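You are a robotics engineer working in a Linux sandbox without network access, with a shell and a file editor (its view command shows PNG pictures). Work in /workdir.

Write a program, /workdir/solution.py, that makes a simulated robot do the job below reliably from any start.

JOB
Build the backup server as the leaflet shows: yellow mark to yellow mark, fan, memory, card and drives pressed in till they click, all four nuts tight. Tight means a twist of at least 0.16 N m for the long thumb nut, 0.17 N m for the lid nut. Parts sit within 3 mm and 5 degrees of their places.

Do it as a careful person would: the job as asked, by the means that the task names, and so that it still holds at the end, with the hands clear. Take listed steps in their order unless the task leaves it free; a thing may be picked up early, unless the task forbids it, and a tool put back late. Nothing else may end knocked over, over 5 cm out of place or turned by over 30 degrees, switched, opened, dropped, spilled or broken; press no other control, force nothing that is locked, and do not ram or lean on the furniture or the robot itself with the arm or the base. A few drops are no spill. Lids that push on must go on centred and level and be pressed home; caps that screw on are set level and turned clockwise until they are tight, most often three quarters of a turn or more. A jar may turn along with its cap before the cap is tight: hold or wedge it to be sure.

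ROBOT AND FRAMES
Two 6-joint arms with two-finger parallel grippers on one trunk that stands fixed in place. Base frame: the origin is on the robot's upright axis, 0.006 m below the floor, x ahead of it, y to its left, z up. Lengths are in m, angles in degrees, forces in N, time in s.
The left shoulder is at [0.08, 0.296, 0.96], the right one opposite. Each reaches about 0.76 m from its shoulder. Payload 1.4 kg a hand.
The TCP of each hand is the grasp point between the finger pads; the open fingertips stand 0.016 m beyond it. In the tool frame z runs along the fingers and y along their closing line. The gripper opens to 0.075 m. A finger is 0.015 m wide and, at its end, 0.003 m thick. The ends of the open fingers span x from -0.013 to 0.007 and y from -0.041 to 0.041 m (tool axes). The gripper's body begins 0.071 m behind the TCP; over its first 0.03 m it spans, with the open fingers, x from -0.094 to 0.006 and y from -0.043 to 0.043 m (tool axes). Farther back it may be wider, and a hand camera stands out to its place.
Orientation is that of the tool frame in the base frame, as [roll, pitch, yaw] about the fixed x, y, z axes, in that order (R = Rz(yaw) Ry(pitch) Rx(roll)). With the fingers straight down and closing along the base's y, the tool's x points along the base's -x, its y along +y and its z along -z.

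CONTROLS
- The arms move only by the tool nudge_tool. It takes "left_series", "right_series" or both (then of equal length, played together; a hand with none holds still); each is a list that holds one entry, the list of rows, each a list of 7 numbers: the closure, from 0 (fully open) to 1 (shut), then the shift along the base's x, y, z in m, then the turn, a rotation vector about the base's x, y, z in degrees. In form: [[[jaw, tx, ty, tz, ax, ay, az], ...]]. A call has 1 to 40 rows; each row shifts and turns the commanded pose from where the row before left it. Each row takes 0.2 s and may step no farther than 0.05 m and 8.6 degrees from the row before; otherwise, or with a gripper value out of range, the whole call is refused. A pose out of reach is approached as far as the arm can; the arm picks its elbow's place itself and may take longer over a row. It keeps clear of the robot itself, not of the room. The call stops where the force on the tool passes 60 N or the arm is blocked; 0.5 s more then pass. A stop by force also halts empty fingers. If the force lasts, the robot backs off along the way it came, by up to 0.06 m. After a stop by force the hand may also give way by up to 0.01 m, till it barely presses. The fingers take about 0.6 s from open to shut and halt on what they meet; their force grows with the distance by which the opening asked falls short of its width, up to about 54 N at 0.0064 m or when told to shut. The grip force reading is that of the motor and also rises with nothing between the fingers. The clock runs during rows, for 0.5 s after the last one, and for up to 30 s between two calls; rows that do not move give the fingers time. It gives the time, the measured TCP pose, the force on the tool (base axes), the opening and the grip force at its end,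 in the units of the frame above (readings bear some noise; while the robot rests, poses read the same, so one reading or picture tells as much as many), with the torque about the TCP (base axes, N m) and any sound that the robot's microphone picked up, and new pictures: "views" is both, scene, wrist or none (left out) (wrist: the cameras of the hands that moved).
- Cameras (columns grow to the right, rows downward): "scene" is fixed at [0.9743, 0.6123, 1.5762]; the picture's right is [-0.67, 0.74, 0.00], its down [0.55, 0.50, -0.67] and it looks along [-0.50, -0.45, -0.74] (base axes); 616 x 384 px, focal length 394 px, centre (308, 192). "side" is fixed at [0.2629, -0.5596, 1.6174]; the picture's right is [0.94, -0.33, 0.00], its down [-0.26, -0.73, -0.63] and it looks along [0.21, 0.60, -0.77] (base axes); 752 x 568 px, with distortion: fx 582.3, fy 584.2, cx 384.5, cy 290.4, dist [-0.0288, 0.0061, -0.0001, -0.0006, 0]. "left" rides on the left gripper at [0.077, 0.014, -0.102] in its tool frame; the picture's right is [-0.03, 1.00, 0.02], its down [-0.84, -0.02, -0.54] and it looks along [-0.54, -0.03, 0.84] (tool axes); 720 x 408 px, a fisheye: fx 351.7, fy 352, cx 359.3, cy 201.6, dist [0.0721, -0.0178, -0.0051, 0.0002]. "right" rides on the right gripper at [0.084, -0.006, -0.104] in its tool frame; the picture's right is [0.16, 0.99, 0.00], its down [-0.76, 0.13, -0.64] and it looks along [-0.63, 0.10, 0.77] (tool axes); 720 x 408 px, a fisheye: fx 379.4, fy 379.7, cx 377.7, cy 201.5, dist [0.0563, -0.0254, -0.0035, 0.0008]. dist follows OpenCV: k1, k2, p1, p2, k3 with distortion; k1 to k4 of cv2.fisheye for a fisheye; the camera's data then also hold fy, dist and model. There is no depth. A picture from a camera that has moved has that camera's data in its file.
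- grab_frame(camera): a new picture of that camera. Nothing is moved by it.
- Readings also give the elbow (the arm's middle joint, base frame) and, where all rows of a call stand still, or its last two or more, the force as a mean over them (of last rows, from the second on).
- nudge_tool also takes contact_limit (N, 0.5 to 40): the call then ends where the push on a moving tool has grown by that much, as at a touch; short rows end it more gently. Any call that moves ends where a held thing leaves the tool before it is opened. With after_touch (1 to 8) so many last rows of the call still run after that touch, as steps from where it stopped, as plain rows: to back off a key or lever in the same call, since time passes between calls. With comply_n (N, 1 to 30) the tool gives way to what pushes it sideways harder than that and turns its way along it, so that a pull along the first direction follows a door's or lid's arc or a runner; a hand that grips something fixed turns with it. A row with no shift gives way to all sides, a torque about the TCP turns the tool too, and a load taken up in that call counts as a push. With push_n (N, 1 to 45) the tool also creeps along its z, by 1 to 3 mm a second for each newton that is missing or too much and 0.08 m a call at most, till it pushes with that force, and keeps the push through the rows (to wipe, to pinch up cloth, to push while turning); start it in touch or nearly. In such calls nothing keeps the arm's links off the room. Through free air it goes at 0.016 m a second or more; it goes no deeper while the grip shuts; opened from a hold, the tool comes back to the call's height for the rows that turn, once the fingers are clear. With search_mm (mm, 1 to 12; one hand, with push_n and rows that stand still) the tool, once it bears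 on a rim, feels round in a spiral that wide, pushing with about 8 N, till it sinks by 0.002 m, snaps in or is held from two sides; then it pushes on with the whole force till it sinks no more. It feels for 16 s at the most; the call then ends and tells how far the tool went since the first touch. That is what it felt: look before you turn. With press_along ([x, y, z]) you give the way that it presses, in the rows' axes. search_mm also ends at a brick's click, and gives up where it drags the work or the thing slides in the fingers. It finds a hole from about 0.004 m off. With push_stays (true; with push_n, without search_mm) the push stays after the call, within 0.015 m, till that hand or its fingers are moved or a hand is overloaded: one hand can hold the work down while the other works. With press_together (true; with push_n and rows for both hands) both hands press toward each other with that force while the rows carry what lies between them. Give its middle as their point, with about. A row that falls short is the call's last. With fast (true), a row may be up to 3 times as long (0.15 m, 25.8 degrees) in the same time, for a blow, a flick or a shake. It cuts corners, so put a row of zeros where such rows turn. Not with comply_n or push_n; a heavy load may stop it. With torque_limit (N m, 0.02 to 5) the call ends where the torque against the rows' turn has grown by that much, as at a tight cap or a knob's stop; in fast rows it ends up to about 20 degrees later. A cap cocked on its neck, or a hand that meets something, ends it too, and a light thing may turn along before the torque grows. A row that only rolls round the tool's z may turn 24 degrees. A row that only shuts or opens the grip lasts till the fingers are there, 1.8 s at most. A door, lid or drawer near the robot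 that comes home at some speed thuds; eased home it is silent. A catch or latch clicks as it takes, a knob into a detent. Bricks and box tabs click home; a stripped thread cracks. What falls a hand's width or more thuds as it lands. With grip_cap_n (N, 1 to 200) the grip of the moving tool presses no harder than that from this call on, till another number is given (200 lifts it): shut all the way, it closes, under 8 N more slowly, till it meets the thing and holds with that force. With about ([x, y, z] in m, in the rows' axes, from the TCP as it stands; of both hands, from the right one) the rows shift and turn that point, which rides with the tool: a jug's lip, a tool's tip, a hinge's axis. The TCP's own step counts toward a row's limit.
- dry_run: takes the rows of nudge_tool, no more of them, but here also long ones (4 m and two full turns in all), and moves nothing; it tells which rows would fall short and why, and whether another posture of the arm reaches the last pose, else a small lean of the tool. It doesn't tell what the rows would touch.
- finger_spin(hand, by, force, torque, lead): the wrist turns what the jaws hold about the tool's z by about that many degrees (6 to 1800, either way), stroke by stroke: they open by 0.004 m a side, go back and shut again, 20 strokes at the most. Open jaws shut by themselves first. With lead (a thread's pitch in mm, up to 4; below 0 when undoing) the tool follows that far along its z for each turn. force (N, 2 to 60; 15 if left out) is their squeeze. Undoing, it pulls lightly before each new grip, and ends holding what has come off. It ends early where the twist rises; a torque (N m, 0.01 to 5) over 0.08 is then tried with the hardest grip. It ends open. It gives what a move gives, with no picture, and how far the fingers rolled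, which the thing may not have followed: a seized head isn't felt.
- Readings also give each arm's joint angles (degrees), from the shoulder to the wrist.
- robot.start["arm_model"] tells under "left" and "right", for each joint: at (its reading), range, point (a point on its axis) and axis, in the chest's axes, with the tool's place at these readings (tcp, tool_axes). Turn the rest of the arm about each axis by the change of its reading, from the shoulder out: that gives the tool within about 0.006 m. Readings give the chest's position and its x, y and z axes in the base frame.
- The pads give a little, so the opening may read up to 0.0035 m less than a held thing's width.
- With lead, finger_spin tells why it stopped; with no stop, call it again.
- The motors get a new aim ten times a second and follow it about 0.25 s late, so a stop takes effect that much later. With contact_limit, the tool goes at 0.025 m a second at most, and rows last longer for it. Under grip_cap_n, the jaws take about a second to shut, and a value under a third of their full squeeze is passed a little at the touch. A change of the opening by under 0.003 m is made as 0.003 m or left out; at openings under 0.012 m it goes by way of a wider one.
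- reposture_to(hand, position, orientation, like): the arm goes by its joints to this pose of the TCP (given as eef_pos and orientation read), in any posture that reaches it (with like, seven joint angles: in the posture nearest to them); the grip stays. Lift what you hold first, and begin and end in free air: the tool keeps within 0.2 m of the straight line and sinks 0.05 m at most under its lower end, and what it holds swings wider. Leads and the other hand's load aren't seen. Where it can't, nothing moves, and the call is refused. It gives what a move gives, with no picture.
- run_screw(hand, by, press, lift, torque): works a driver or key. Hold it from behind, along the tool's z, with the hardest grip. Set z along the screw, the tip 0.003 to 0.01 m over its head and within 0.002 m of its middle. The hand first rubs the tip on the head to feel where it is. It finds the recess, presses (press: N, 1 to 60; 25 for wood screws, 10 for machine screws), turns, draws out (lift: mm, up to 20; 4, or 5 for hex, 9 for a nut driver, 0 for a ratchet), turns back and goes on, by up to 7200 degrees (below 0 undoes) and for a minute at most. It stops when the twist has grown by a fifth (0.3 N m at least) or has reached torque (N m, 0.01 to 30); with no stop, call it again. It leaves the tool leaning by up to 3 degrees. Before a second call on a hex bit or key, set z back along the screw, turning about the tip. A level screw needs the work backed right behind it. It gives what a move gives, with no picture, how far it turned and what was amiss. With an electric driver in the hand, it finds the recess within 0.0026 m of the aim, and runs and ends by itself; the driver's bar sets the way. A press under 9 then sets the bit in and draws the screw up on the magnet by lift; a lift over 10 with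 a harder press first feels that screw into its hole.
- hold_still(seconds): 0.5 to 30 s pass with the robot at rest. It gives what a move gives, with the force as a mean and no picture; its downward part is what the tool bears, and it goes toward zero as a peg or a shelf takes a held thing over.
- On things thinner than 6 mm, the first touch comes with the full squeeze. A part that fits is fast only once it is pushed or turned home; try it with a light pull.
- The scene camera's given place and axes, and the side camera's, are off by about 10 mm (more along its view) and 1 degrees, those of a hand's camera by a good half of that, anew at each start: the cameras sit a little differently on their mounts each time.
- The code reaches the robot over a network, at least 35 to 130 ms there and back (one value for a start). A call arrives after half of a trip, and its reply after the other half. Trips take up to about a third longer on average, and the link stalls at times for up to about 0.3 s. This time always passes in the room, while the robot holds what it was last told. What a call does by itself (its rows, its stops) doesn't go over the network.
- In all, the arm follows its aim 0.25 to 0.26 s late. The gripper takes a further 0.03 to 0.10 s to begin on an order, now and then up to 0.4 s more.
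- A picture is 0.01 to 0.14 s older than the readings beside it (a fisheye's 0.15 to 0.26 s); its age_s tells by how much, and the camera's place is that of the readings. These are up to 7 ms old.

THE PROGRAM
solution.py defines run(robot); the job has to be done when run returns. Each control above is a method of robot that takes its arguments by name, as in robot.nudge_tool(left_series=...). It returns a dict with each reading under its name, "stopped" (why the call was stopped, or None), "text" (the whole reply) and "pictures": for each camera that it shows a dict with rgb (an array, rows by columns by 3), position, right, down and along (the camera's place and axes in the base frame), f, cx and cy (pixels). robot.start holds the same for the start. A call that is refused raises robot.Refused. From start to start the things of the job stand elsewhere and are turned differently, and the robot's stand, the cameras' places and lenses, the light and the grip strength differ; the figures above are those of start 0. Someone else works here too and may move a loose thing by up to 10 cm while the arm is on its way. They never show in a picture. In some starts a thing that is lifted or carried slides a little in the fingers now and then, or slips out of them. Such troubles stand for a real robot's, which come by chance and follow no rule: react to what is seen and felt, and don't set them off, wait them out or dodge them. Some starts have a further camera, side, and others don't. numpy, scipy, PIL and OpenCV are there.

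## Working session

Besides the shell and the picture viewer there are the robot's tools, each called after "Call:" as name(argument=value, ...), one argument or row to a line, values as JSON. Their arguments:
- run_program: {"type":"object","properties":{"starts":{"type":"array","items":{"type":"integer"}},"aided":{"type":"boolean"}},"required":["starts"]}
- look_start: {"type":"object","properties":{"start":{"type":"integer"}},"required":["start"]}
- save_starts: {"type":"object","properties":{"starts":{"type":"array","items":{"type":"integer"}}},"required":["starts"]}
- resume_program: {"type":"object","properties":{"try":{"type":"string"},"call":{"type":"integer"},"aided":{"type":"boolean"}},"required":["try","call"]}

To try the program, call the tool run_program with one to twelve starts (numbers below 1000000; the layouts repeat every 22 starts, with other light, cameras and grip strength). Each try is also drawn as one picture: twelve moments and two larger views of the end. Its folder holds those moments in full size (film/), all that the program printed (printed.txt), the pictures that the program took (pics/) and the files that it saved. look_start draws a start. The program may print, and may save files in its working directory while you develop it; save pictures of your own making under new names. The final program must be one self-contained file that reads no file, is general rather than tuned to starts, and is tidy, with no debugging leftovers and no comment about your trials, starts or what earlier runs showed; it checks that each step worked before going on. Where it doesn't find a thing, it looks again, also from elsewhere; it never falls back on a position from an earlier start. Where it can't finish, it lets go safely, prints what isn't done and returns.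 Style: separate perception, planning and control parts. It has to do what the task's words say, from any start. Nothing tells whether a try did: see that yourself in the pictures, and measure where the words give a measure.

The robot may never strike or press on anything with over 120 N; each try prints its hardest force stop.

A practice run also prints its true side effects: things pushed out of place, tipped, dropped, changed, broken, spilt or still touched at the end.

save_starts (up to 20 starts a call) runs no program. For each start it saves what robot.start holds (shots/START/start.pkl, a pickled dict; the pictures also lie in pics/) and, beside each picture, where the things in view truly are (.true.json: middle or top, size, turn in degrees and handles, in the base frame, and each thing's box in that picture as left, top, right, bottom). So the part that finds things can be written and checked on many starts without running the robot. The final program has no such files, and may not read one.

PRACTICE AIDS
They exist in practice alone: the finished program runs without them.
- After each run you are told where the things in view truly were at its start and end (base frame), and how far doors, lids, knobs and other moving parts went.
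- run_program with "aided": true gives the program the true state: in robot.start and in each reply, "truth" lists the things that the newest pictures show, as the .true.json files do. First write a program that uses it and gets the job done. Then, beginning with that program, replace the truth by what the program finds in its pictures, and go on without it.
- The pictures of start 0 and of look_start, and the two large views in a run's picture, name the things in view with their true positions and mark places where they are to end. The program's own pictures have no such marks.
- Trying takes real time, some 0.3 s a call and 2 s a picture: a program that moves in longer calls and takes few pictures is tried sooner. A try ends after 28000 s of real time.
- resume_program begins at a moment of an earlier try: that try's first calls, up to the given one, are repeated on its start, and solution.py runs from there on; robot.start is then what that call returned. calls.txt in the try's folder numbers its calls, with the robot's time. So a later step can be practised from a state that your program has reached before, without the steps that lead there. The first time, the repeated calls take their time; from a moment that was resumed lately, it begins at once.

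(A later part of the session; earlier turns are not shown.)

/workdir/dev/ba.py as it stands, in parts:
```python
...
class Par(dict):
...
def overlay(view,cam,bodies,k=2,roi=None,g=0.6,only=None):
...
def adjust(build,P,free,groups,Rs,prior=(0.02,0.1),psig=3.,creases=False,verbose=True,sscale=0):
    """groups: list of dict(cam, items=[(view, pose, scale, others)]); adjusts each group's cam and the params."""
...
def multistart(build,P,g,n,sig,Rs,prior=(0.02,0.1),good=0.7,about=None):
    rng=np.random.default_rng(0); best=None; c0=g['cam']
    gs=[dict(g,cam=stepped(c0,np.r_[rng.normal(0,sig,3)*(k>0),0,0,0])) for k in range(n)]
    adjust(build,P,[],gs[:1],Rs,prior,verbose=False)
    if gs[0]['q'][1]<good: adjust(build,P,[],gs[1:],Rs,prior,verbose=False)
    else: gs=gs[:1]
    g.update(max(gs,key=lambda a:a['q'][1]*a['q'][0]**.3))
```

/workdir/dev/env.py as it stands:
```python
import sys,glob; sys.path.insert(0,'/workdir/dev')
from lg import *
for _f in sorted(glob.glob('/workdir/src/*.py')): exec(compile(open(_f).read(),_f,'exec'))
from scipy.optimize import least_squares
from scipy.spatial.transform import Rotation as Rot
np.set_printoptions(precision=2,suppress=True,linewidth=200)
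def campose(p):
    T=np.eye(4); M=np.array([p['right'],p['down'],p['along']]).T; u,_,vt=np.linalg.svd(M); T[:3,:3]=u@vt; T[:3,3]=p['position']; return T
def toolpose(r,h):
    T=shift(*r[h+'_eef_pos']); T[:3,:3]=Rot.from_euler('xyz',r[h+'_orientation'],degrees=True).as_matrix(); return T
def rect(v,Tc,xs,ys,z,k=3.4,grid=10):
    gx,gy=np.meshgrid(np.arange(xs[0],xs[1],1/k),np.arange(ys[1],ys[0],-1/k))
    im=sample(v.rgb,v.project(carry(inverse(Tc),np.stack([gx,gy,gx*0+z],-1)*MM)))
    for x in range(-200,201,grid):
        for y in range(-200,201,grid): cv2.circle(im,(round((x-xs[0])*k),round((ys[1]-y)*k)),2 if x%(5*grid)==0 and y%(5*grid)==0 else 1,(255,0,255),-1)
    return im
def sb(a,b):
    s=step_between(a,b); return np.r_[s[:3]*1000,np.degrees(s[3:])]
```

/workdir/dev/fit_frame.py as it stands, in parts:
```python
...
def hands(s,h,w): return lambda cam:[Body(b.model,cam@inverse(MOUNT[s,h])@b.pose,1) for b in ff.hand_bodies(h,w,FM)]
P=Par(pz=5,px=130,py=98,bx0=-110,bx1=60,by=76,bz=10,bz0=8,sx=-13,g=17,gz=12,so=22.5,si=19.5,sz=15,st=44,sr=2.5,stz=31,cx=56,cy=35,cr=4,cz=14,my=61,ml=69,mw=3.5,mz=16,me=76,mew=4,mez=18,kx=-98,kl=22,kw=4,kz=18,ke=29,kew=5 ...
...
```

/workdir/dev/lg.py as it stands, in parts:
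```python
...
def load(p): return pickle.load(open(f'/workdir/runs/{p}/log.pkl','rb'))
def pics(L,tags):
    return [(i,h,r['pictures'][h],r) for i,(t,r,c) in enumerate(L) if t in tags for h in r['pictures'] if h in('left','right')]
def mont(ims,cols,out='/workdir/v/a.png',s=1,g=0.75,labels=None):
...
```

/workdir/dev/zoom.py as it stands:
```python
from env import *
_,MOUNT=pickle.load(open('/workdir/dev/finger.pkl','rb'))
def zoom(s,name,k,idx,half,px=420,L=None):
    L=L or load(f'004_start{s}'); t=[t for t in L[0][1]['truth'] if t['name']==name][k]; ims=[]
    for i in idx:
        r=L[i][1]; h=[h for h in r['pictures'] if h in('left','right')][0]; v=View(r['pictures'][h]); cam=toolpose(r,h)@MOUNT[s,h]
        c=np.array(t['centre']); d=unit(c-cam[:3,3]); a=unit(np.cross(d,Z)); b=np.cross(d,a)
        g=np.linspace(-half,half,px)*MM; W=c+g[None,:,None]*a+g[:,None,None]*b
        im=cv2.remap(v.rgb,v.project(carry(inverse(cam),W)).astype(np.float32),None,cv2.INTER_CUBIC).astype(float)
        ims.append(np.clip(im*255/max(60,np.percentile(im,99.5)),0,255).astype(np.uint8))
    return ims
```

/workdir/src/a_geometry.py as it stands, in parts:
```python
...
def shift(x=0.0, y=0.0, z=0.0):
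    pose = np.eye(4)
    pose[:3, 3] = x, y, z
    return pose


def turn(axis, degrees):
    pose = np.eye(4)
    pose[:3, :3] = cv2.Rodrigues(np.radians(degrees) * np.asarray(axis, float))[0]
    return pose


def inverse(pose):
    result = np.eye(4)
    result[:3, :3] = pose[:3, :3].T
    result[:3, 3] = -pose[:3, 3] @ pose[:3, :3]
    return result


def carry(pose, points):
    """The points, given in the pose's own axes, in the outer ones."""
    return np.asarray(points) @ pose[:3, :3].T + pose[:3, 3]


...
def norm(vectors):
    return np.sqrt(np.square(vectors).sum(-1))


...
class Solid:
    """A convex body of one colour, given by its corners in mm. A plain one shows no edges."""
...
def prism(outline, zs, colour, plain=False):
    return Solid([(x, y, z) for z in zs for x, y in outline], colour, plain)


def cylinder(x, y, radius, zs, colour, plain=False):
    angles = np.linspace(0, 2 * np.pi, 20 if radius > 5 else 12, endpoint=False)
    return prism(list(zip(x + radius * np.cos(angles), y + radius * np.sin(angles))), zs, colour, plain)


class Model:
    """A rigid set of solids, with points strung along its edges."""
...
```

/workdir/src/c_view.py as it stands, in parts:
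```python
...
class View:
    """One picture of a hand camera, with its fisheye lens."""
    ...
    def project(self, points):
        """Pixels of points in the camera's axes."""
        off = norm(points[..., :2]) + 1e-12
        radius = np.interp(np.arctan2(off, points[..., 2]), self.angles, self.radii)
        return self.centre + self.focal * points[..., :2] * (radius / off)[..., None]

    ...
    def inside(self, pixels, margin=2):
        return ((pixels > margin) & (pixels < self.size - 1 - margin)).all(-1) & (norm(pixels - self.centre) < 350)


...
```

View /workdir/v/a.png

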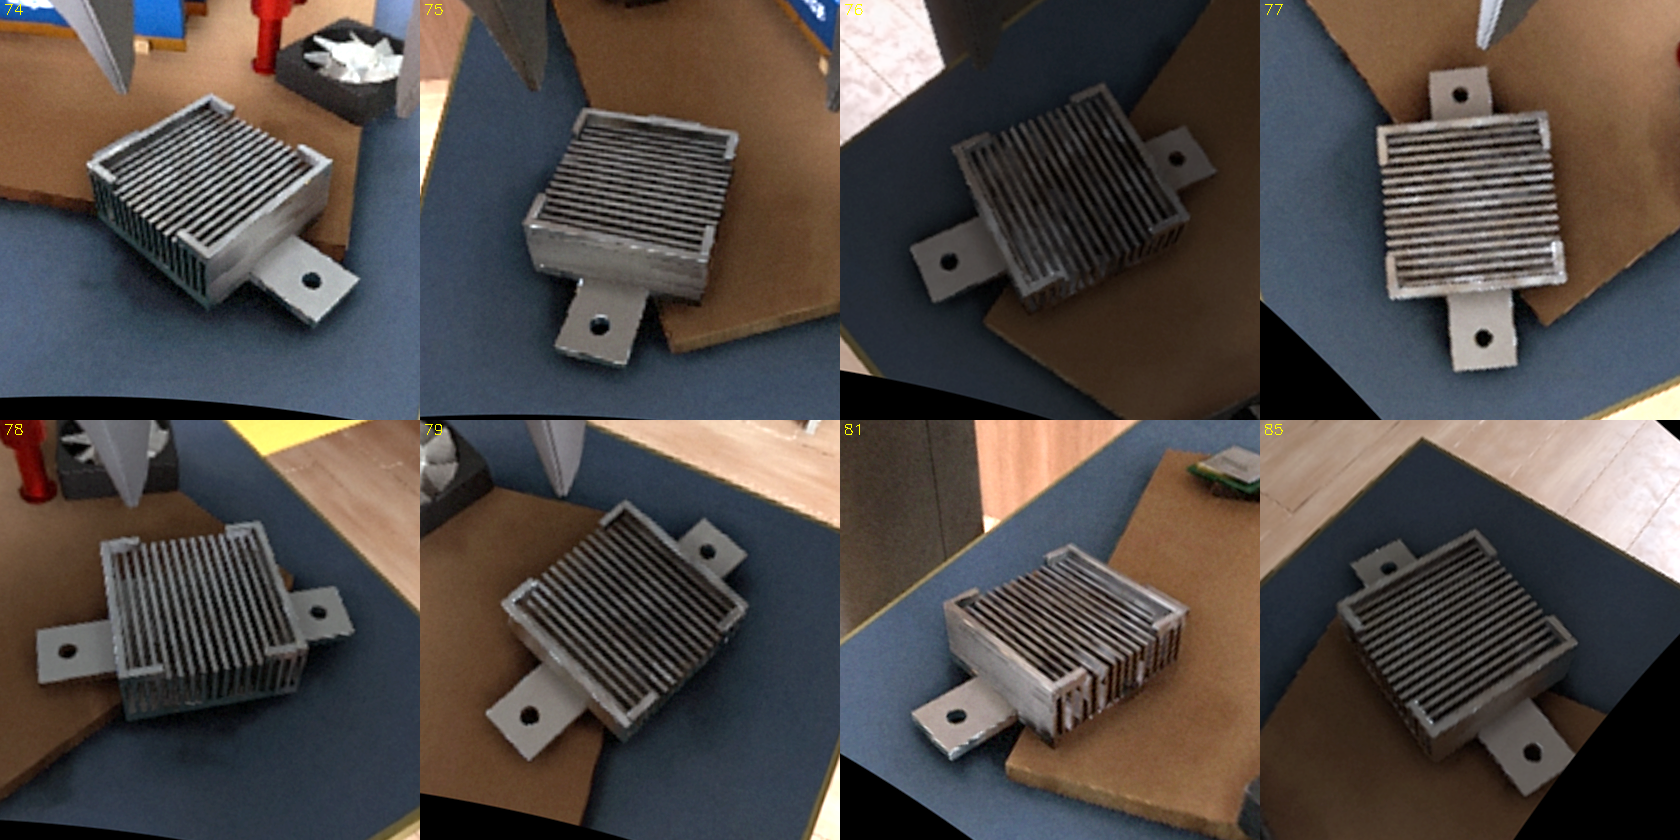

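```bash
cd /workdir/dev; cat > /tmp/a.py <<'E'
import sys; sys.path.insert(0,'/workdir/dev')
from zoom import *
L=load('004_start12')
ims=zoom(12,'processor fan',0,[80,82,84,78],42,320,L)+zoom(12,'long thumb nut',0,[82],30,320,L)+zoom(12,'processor',0,[68,69,71,72,78],32,320,L)+zoom(12,'long thumb nut',1,[80,82,64,81,59],30,320,L)
mont(ims,5,g=.7)
E
rm -f ../v/a.png; python /tmp/a.py
```

```text
(no output)
```

View /workdir/v/a.png

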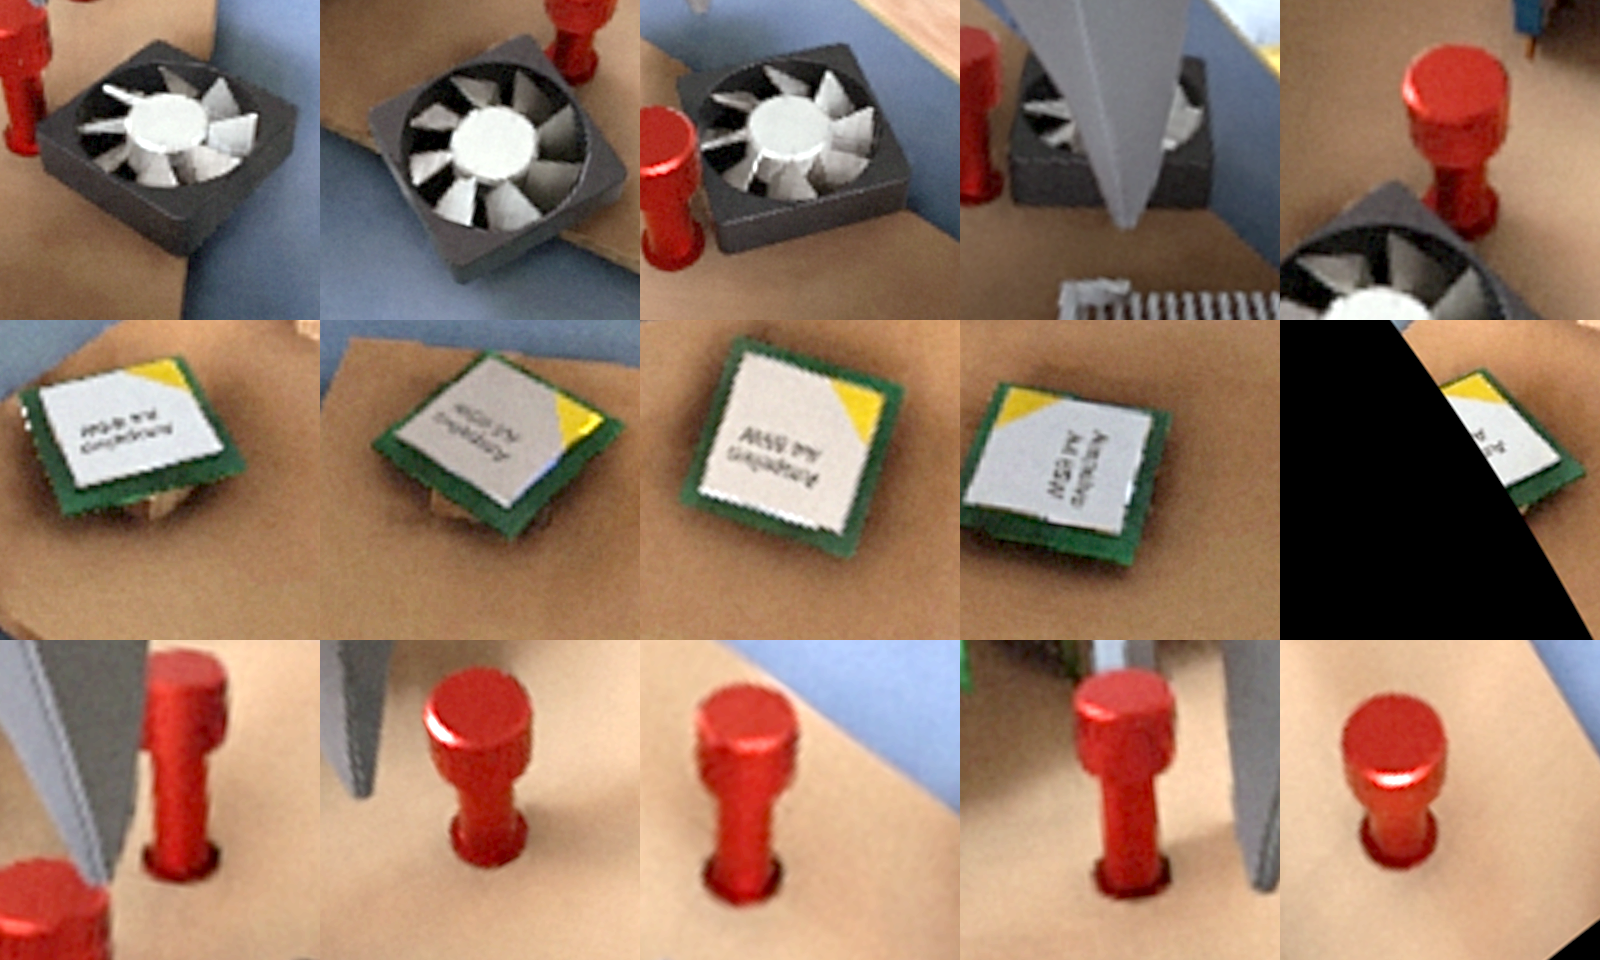

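```bash
cd /workdir/dev; cat > /tmp/a.py <<'E'
import sys; sys.path.insert(0,'/workdir/dev')
from zoom import *
L=load('004_start12')
ims=zoom(12,'memory module',0,[74,71,58,82],75,420,L)+zoom(12,'network card',0,[58,59,62,63],65,420,L)+zoom(12,'backup drive',0,[61,62,65,66],75,420,L)
mont(ims,4,g=.65)
E
rm -f ../v/a.png; python /tmp/a.py
```

```text
(no output)
```

View /workdir/v/a.png

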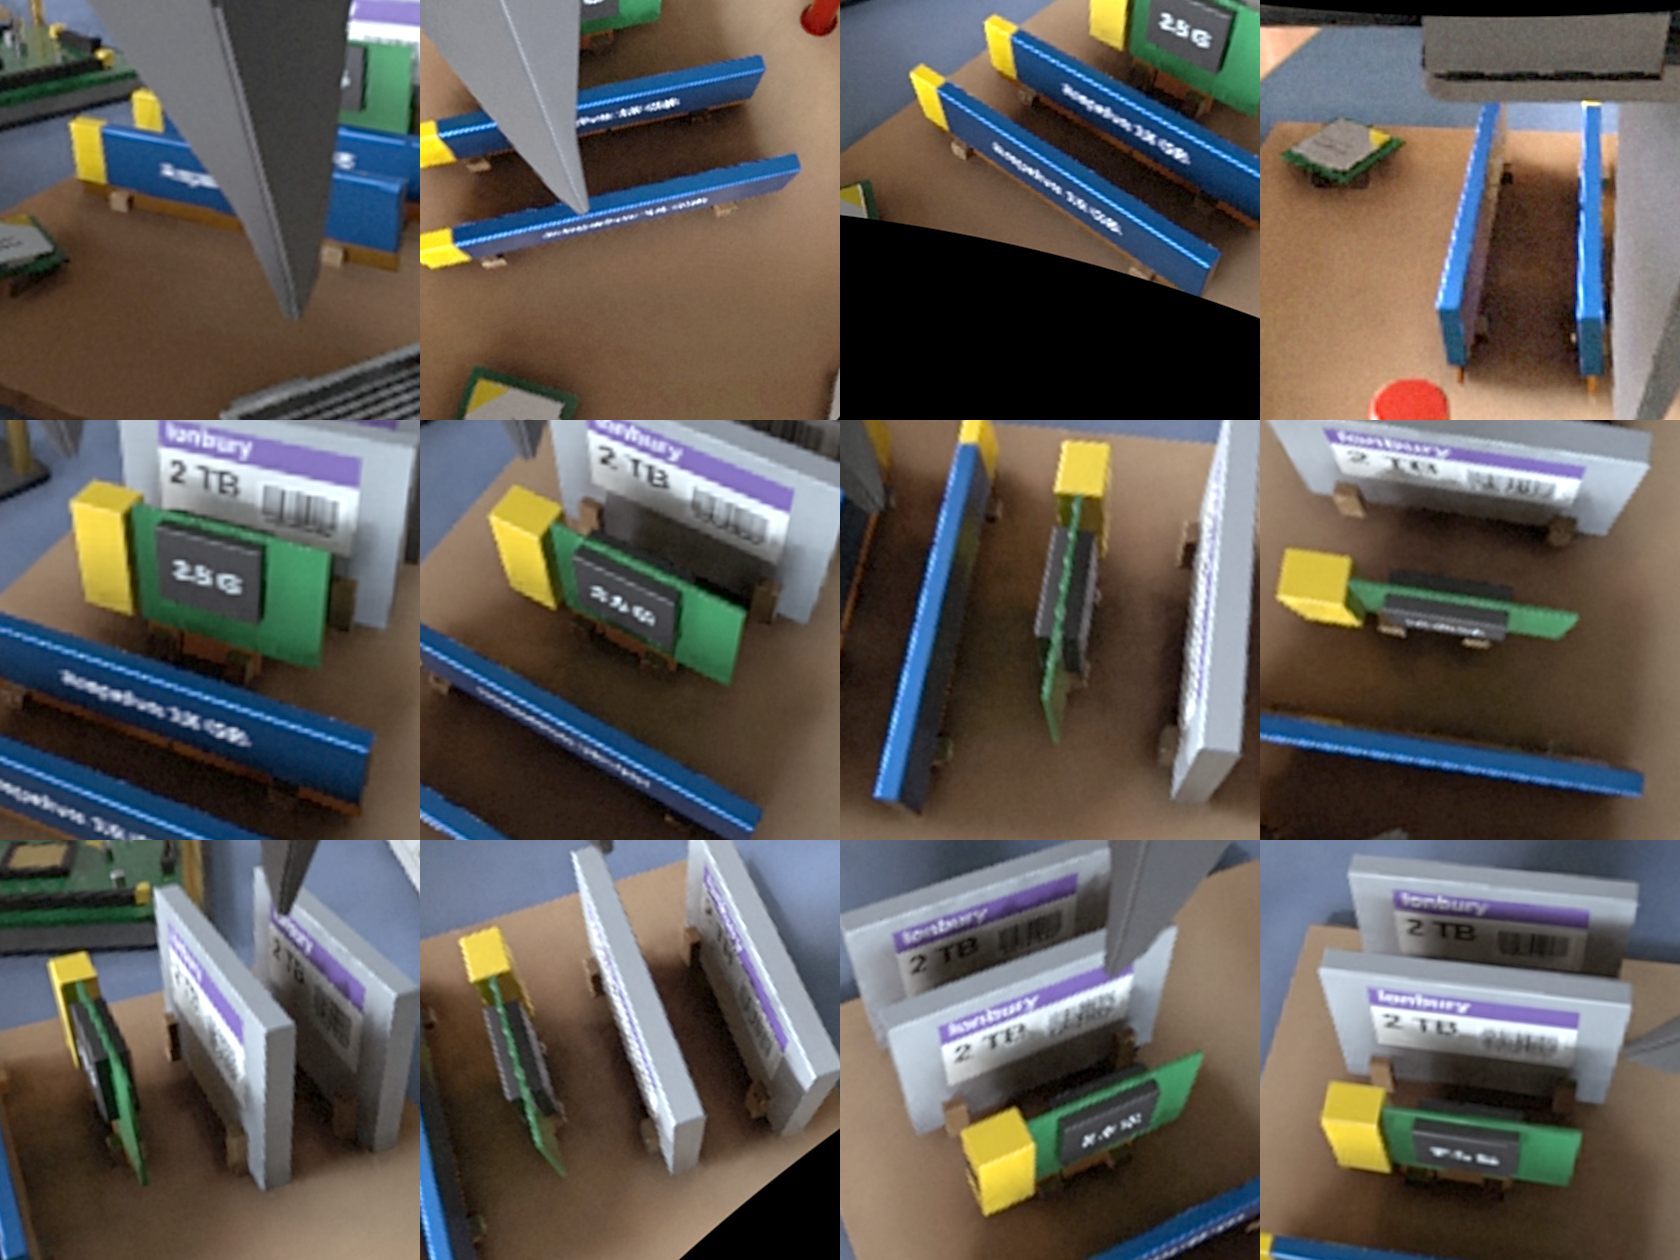

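```bash
cd /workdir/dev; cat > /tmp/a.py <<'E'
import sys; sys.path.insert(0,'/workdir/dev')
from zoom import *
L=load('004_start34')
print([(i,L[i][0]) for i,h,p,r in pics(L,['lid','lidnut','leaf'])])
I=[i for i,h,p,r in pics(L,['lid'])]; J=[i for i,h,p,r in pics(L,['lidnut'])]
ims=zoom(34,'server lid',0,I[:6],190,540,L)
n=zoom(34,'lid nut',0,J[:4],24,270,L)
# upright nut: best views
t=[t for t in L[0][1]['truth'] if t['name']=='lid nut'][1]; c=[]
for i,h,p,r in pics(L,['frame','framec']):
    v=View(p); cam=toolpose(r,h)@MOUNT[34,h]; q=carry(inverse(cam),np.array(t['centre']))
    if v.inside(v.project(q),20): c.append((norm(q),i))
c.sort(); print(c)
n+=zoom(34,'lid nut',1,[i for _,i in c[:8]],24,270,L)
while len(n)<12: n.append(n[0]*0)
ims+=[np.vstack([np.hstack(n[k:k+2]),np.hstack(n[k+2:k+4])]) for k in (0,4,8)]
mont(ims,3,g=.75)
E
rm -f ../v/a.png; python /tmp/a.py
```

```text
[(28, 'lid'), (29, 'lid'), (30, 'lid'), (31, 'lid'), (32, 'lid'), (33, 'lid'), (34, 'lid'), (35, 'lid'), (37, 'lidnut'), (38, 'lidnut'), (39, 'lidnut'), (40, 'lidnut'), (41, 'lidnut'), (43, 'leaf'), (44, 'leaf'), (45, 'leaf'), (46, 'leaf'), (47, 'leaf'), (48, 'leaf')]
[(np.float64(0.1954739867970854), 26), (np.float64(0.23989799214111668), 15), (np.float64(0.2487876988778813), 13), (np.float64(0.2554234427224016), 22), (np.float64(0.25893697317256), 14), (np.float64(0.2604922544716763), 6), (np.float64(0.28290027457812505), 7), (np.float64(0.2907704377463285), 12), (np.float64(0.30590253812392715), 11), (np.float64(0.31774210233949157), 9), (np.float64(0.32410157836356346), 10), (np.float64(0.3744347787084969), 16)]
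```

View /workdir/v/a.png

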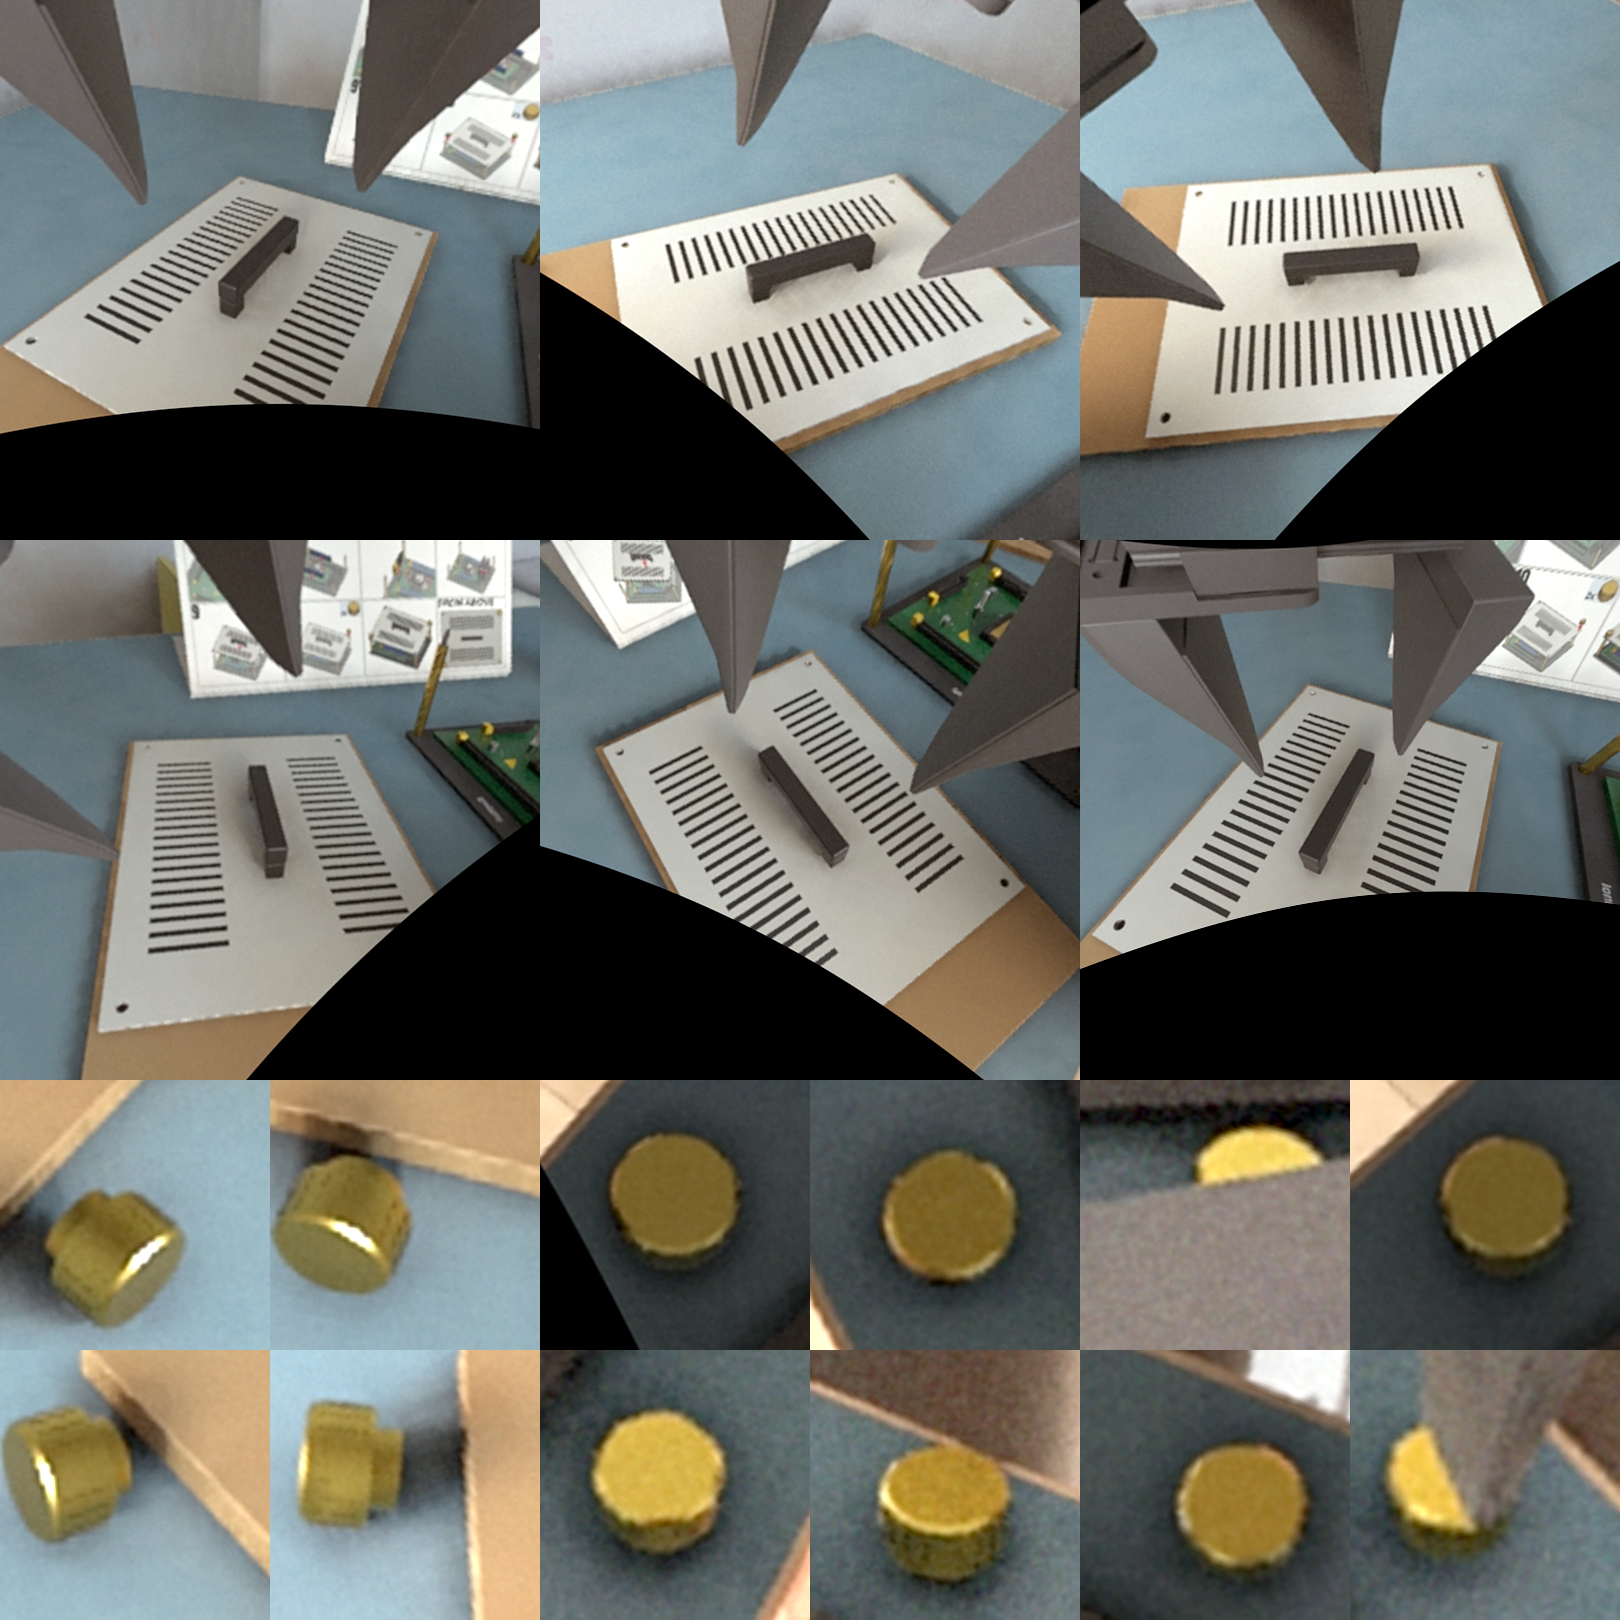

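```bash
cd /workdir/dev; cat > fit_parts.py <<'E'
from fit_frame import *
D=dict(ps=18.75,pt=1.5,pc=15,pz=4.5,ptl=12, sb=28,sby=28,sf=20,sz=25,se=54,sey=10,sez=3,si=25.5,sr=14,sh=44,shr=3, fb=25,fz=15,fh=10,fhz=14.5, nf=7.5,nfz=2,ns=5.2,nh=9,nhz=30,nz=42,
 ml=66.5,mb=66.5,mt=.7,mz0=7,mw=3.25,mz=33,my=54.5, ct=.8,cl=40,cz0=8,cz=55,ctl=19.5,cc=4.5,cy0=-18,cy1=18,ccz0=22,ccz1=50,yb=7,yy0=-40,yy1=-26,yz0=14,yz1=55, dw=4.75,dl=50,dz=70,ll=35,lz0=25,lz1=50,lz2=60, bx=120,by=150,bz=8)
def processor(P): return [box(P.ps,P.ps,(0,P.pt),GREEN),box(P.pc,P.pc,(P.pt,P.pz),WHITE),prism([(-P.pc,-P.pc),(-P.pc+P.ptl,-P.pc),(-P.pc,-P.pc+P.ptl)],(P.pz,P.pz+.1),YELLOW)]
def sink(P):
    S=[box(P.sb,P.sby,(0,P.sf),STEEL)]
    for a in(1,-1):
        S+=[box((a*P.sb,a*P.se),P.sey,(0,P.sez),STEEL),box((a*P.si,a*P.sb),P.sby,(P.sf,P.sz),STEEL),cylinder(a*P.sh,0,P.shr,(P.sez,P.sez+.1),BLACK)]
        S+=[box((a*P.sr,a*P.si),(b*P.si,b*P.sby),(P.sf,P.sz),STEEL) for b in(1,-1)]
    return S
def fan(P): return [box(P.fb,P.fb,(0,P.fz),BLACK),cylinder(0,0,P.fh,(P.fz,P.fz+.1),WHITE)]
def nut(P): return [cylinder(0,0,P.nf,(0,P.nfz),RED),cylinder(0,0,max(P.ns,5.001),(P.nfz,P.nhz),RED),cylinder(0,0,P.nh,(P.nhz,P.nz),RED)]
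def memory(P): return [box(P.mb,P.mt,(0,P.mz0),GOLD),box((-P.my,P.ml),P.mw,(P.mz0,P.mz),BLUE),box((-P.ml,-P.my),P.mw,(P.mz0,P.mz),YELLOW)]
def card(P): return [box(P.ct,P.ctl,(0,P.cz0),GOLD),box(P.ct,(P.yy1,P.cl),(P.cz0,P.cz),GREEN),box(P.cc,(P.cy0,P.cy1),(P.ccz0,P.ccz1),BLACK),box(P.yb,(P.yy0,P.yy1),(P.yz0,P.yz1),YELLOW)]
def drive(P): return [box(P.dw,P.dl,(0,P.dz),GREY),box(P.dw+.1,P.ll,(P.lz0,P.lz1),WHITE),box(P.dw+.1,P.ll,(P.lz1,P.lz2),PURPLE)]
def board(P): return [box(P.bx,P.by,(-P.bz,0),WOOD)]
FN={'processor':processor,'heat sink':sink,'processor fan':fan,'long thumb nut':nut,'memory module':memory,'network card':card,'backup drive':drive,'server parts board':board}
L=load('004_start12'); T=[t for t in L[0][1]['truth'] if t['name'] in FN]; P=Par(D)
for k,t in enumerate(T):
    P[f'x{k}'],P[f'y{k}'],P[f'w{k}']=t['centre'][0]*1000/SC,t['centre'][1]*1000/SC,t['yaw']
    if t['name'] in('memory module','network card'): P[f't{k}']=0
def pose(P,k):
    return shift(P[f'x{k}'],P[f'y{k}'],0)@turn(Z,P[f'w{k}'])@turn(X if T[k]['name'][0]=='m' else Y,P.get(f't{k}',0))
def scene(P): return [Solid(carry(pose(P,k),s.corners/MM),getattr(s,'colour',0)) for k,t in enumerate(T) for s in FN[t['name']](P)]
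W=shift(z=.7445)
if __name__=='__main__':
    G=[]
    for s in(12,56,34):
        L=load(f'004_start{s}')
        for i,h,p,r in pics(L,['rack','processor','heat sink','processor fan']):
            prev=[g for g in G if g['name'][1]==i]
            G.append(dict(cam=(prev[0]['cam']@inverse(MOUNT[12,h]) if prev else toolpose(r,h))@MOUNT[s,h],items=[(View(p),W,SC,hands(s,h,.075))],name=(s,i,h)))
            multistart(scene,P,G[-1],6,.008,[30,20,12,6,4],good=.3 if s==12 else .55)
        GG=[g for g in G if g['q'][1]>.25]
        if s==12: adjust(scene,P,[k for k in P if k not in D],GG,[8,6,4])
        adjust(scene,P,[k for k in P if k not in('bx','by','mt','ct')],GG,[6,4,3,3])
    pickle.dump((dict(P),{g['name']:(g['cam'],g['q']) for g in G}),open('parts.pkl','wb'))
    m=Model(scene(P)); ims=[]
    for g in G:
        if g['name'][:2] in[(12,58),(12,74)]:
            v=g['items'][0][0]; ims.append(overlay(v,g['cam'],[Body(m,W,SC)]+hands(12,'right',.075)(g['cam']),k=3,only=1)[:800,200:1900])
    mont(ims,1,g=1)
E
rm -f ../v/a.png; time python fit_parts.py
```

```text
inliers 0.67 0.63 0.64 0.55 0.60 0.62 0.72 0.68 0.72 0.67 0.62 0.61 0.70 0.68 0.65 0.61 0.64 0.73 0.74 0.67 0.80 0.63 0.65 0.63 0.65 0.71 0.81
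x0=313.94(±1.0), y0=-69.72(±1.2), w0=160.38(±0.5), x1=300.42(±1.1), y1=-232.54(±1.2), w1=69.25(±0.4), x2=402.12(±1.0), y2=-215.68(±0.9), w2=-106.01(±2.0), x3=476.45(±1.0), y3=-203.63(±1.0), w3=-120.79(±2.1), x4=404.38(±1.2), y4=-254.95(±0.9), w4=156.42(±0.4), x5=388.90(±0.9), y5=-107.66(±0.9), w5=-80.13(±0.4), t5=5.41, x6=428.74(±0.9), y6=-100.73(±0.9), w6=-80.18(±0.4), t6=6.05, x7=468.85(±1.0), y7=-92.90(±0.9), w7=-169.85(±0.4), t7=2.71, x8=509.01(±1.0), y8=-87.03(±1.1), w8=10.07(±0.4), x9=550.39(±1.0), y9=-79.85(±1.3), w9=9.94(±0.4), x10=433.81(±0.9), y10=-135.60(±0.9), w10=-80.15(±0.4)
inliers 0.85 0.80 0.78 0.75 0.72 0.76 0.90 0.84 0.86 0.91 0.84 0.84 0.91 0.88 0.83 0.78 0.81 0.84 0.91 0.90 0.90 0.85 0.81 0.81 0.80 0.88 0.87
ps=18.28, pt=11.34, pc=14.87, pz=12.56, ptl=12.02, sb=28.02, sby=27.96, sf=21.21, sz=24.94, se=54.05, sey=10.89, sez=3.77, si=25.54, sr=15.29, sh=44.15, shr=3.02, fb=24.88, fz=14.62, fh=10.22, fhz=14.50(±3.0), nf=7.87, nfz=2.23, ns=5.32, nh=9.10, nhz=28.33, nz=41.14, ml=66.39, mb=67.25(±0.4), mz0=9.07, mw=3.28, mz=32.97, my=51.89, cl=40.22, cz0=10.52, cz=55.14, ctl=20.32, cc=5.92, cy0=-11.52, cy1=22.06, ccz0=26.51, ccz1=52.91, yb=6.97, yy0=-39.88, yy1=-24.99, yz0=16.13, yz1=54.95, dw=4.69, dl=50.16, dz=70.08, ll=35.13, lz0=28.21, lz1=53.40, lz2=62.73(±0.4), bz=7.81, x0=314.79(±1.0), y0=-70.47(±1.2), w0=160.30(±0.4), x1=300.50(±1.1), y1=-232.27(±1.2), w1=69.15(±0.4), x2=402.40(±1.0), y2=-215.57(±0.9), w2=-105.88(±1.6), x3=476.80(±1.0), y3=-203.54(±1.0), w3=-120.41(±1.6), x4=404.29(±1.2), y4=-254.75(±0.9), w4=156.31(±0.4), x5=388.72(±0.9), y5=-107.62(±0.9), w5=-80.23(±0.4), t5=4.84, x6=428.29(±0.9), y6=-100.79(±0.9), w6=-80.26(±0.4), t6=4.97, x7=467.81(±1.0), y7=-92.92(±1.0), w7=-170.30(±0.4), t7=1.61, x8=508.98(±1.0), y8=-87.07(±1.1), w8=9.90(±0.4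), x9=550.52(±1.0), y9=-79.88(±1.3), w9=9.84(±0.4), x10=433.89(±0.9), y10=-135.46(±0.9), w10=-80.20(±0.4)
inliers 0.86 0.79 0.77 0.74 0.72 0.76 0.90 0.84 0.86 0.91 0.84 0.84 0.91 0.88 0.83 0.79 0.82 0.84 0.91 0.89 0.89 0.85 0.81 0.80 0.80 0.88 0.87 0.90 0.84 0.77 0.73 0.72 0.83 0.87 0.82 0.80 0.89 0.86 0.85 0.92 0.86 0.84 0.79 0.83 0.86 0.90 0.93 0.91 0.86 0.82 0.75 0.82 0.84 0.86
ps=18.26, pt=11.62, pc=14.88, pz=12.55, ptl=12.07, sb=28.01, sby=27.97, sf=21.18, sz=24.90, se=54.03, sey=10.88, sez=3.78, si=25.54, sr=15.25, sh=44.13, shr=3.06, fb=24.89, fz=14.61, fh=10.20, fhz=14.50(±3.0), nf=7.89, nfz=2.20, ns=5.34, nh=9.10, nhz=28.32, nz=41.14, ml=66.37, mb=67.14, mz0=9.08, mw=3.29, mz=32.97, my=51.91, cl=40.18, cz0=10.62, cz=55.16, ctl=20.24, cc=5.88, cy0=-11.53, cy1=22.04, ccz0=26.52, ccz1=52.98, yb=6.92, yy0=-39.84, yy1=-25.39, yz0=16.18, yz1=55.03, dw=4.68, dl=50.15, dz=70.11, ll=35.10, lz0=28.22, lz1=53.42, lz2=63.23, bz=7.84, x0=314.83(±1.0), y0=-70.53(±1.1), w0=160.41(±0.4), x1=300.54(±1.0), y1=-232.26(±1.1), w1=69.17(±0.4), x2=402.41(±1.0), y2=-215.55(±0.9), w2=-106.42(±1.2), x3=476.80(±0.9), y3=-203.53(±0.9), w3=-120.52(±1.2), x4=404.31(±1.1), y4=-254.74(±0.9), w4=156.30(±0.4), x5=388.75(±0.9), y5=-107.60(±0.9), w5=-80.23(±0.4), t5=4.93, x6=428.29(±0.9), y6=-100.79(±0.9), w6=-80.24(±0.4), t6=4.95, x7=467.71(±0.9), y7=-92.95(±0.9), w7=-170.28(±0.4), t7=1.53, x8=508.95(±0.9), y8=-87.09(±1.0), w8=9.90(±0.4), x9=550.46(±1.0), y9=-79.88(±1.2), w9=9.84(±0.4), x10=433.91(±0.9), y10=-135.46(±0.9), w10=-80.20(±0.4)
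inliers 0.86 0.79 0.77 0.74 0.72 0.76 0.91 0.84 0.85 0.91 0.83 0.85 0.91 0.88 0.83 0.79 0.82 0.84 0.91 0.90 0.90 0.86 0.81 0.81 0.78 0.88 0.86 0.90 0.84 0.78 0.73 0.71 0.83 0.87 0.82 0.81 0.89 0.85 0.86 0.92 0.86 0.84 0.79 0.83 0.85 0.90 0.94 0.91 0.86 0.82 0.75 0.82 0.84 0.85 0.43 0.87 0.36 0.76 0.40 0.26 0.38 0.78 0.90 0.84 0.28 0.90 0.37 0.82 0.79 0.82 0.49 0.83 0.32 0.88 0.39 0.33 0.33 0.27 0.84
ps=18.25, pt=11.66, pc=14.91, pz=12.51, ptl=12.11, sb=28.01, sby=27.98, sf=21.17, sz=24.96, se=54.04, sey=10.89, sez=3.81, si=25.53, sr=15.33, sh=44.14, shr=3.05, fb=24.88, fz=14.61, fh=10.23, fhz=14.50(±3.0), nf=7.87, nfz=2.21, ns=5.32, nh=9.09, nhz=28.31, nz=41.16, ml=66.37, mb=67.15, mz0=9.07, mw=3.27, mz=32.98, my=51.90, cl=40.16, cz0=10.67, cz=55.13, ctl=20.26, cc=5.89, cy0=-11.55, cy1=22.01, ccz0=26.53, ccz1=52.95, yb=6.91, yy0=-39.86, yy1=-26.01, yz0=16.16, yz1=55.02, dw=4.69, dl=50.15, dz=70.06, ll=35.11, lz0=28.17, lz1=53.41, lz2=63.25, bz=7.78, x0=314.81(±1.0), y0=-70.57(±1.0), w0=160.44(±0.3), x1=300.55(±1.0), y1=-232.30(±1.1), w1=69.18(±0.3), x2=402.45(±0.9), y2=-215.55(±0.8), w2=-106.59(±1.1), x3=476.83(±0.9), y3=-203.52(±0.9), w3=-120.79(±1.1), x4=404.35(±1.0), y4=-254.75(±0.8), w4=156.31(±0.3), x5=388.71(±0.9), y5=-107.62(±0.9), w5=-80.20(±0.3), t5=4.83, x6=428.24(±0.9), y6=-100.80(±0.8), w6=-80.22(±0.3), t6=4.86, x7=467.64(±0.9), y7=-92.96(±0.9), w7=-170.28(±0.3), t7=1.45, x8=508.96(±0.9), y8=-87.05(±1.0), w8=9.90(±0.3), x9=550.46(±0.9), y9=-79.83(±1.2), w9=9.84(±0.3), x10=433.89(±0.8), y10=-135.49(±0.8), w10=-80.18(±0.3)
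real	1m52.085s
user	2m8.369s
sys	0m0.603s
```

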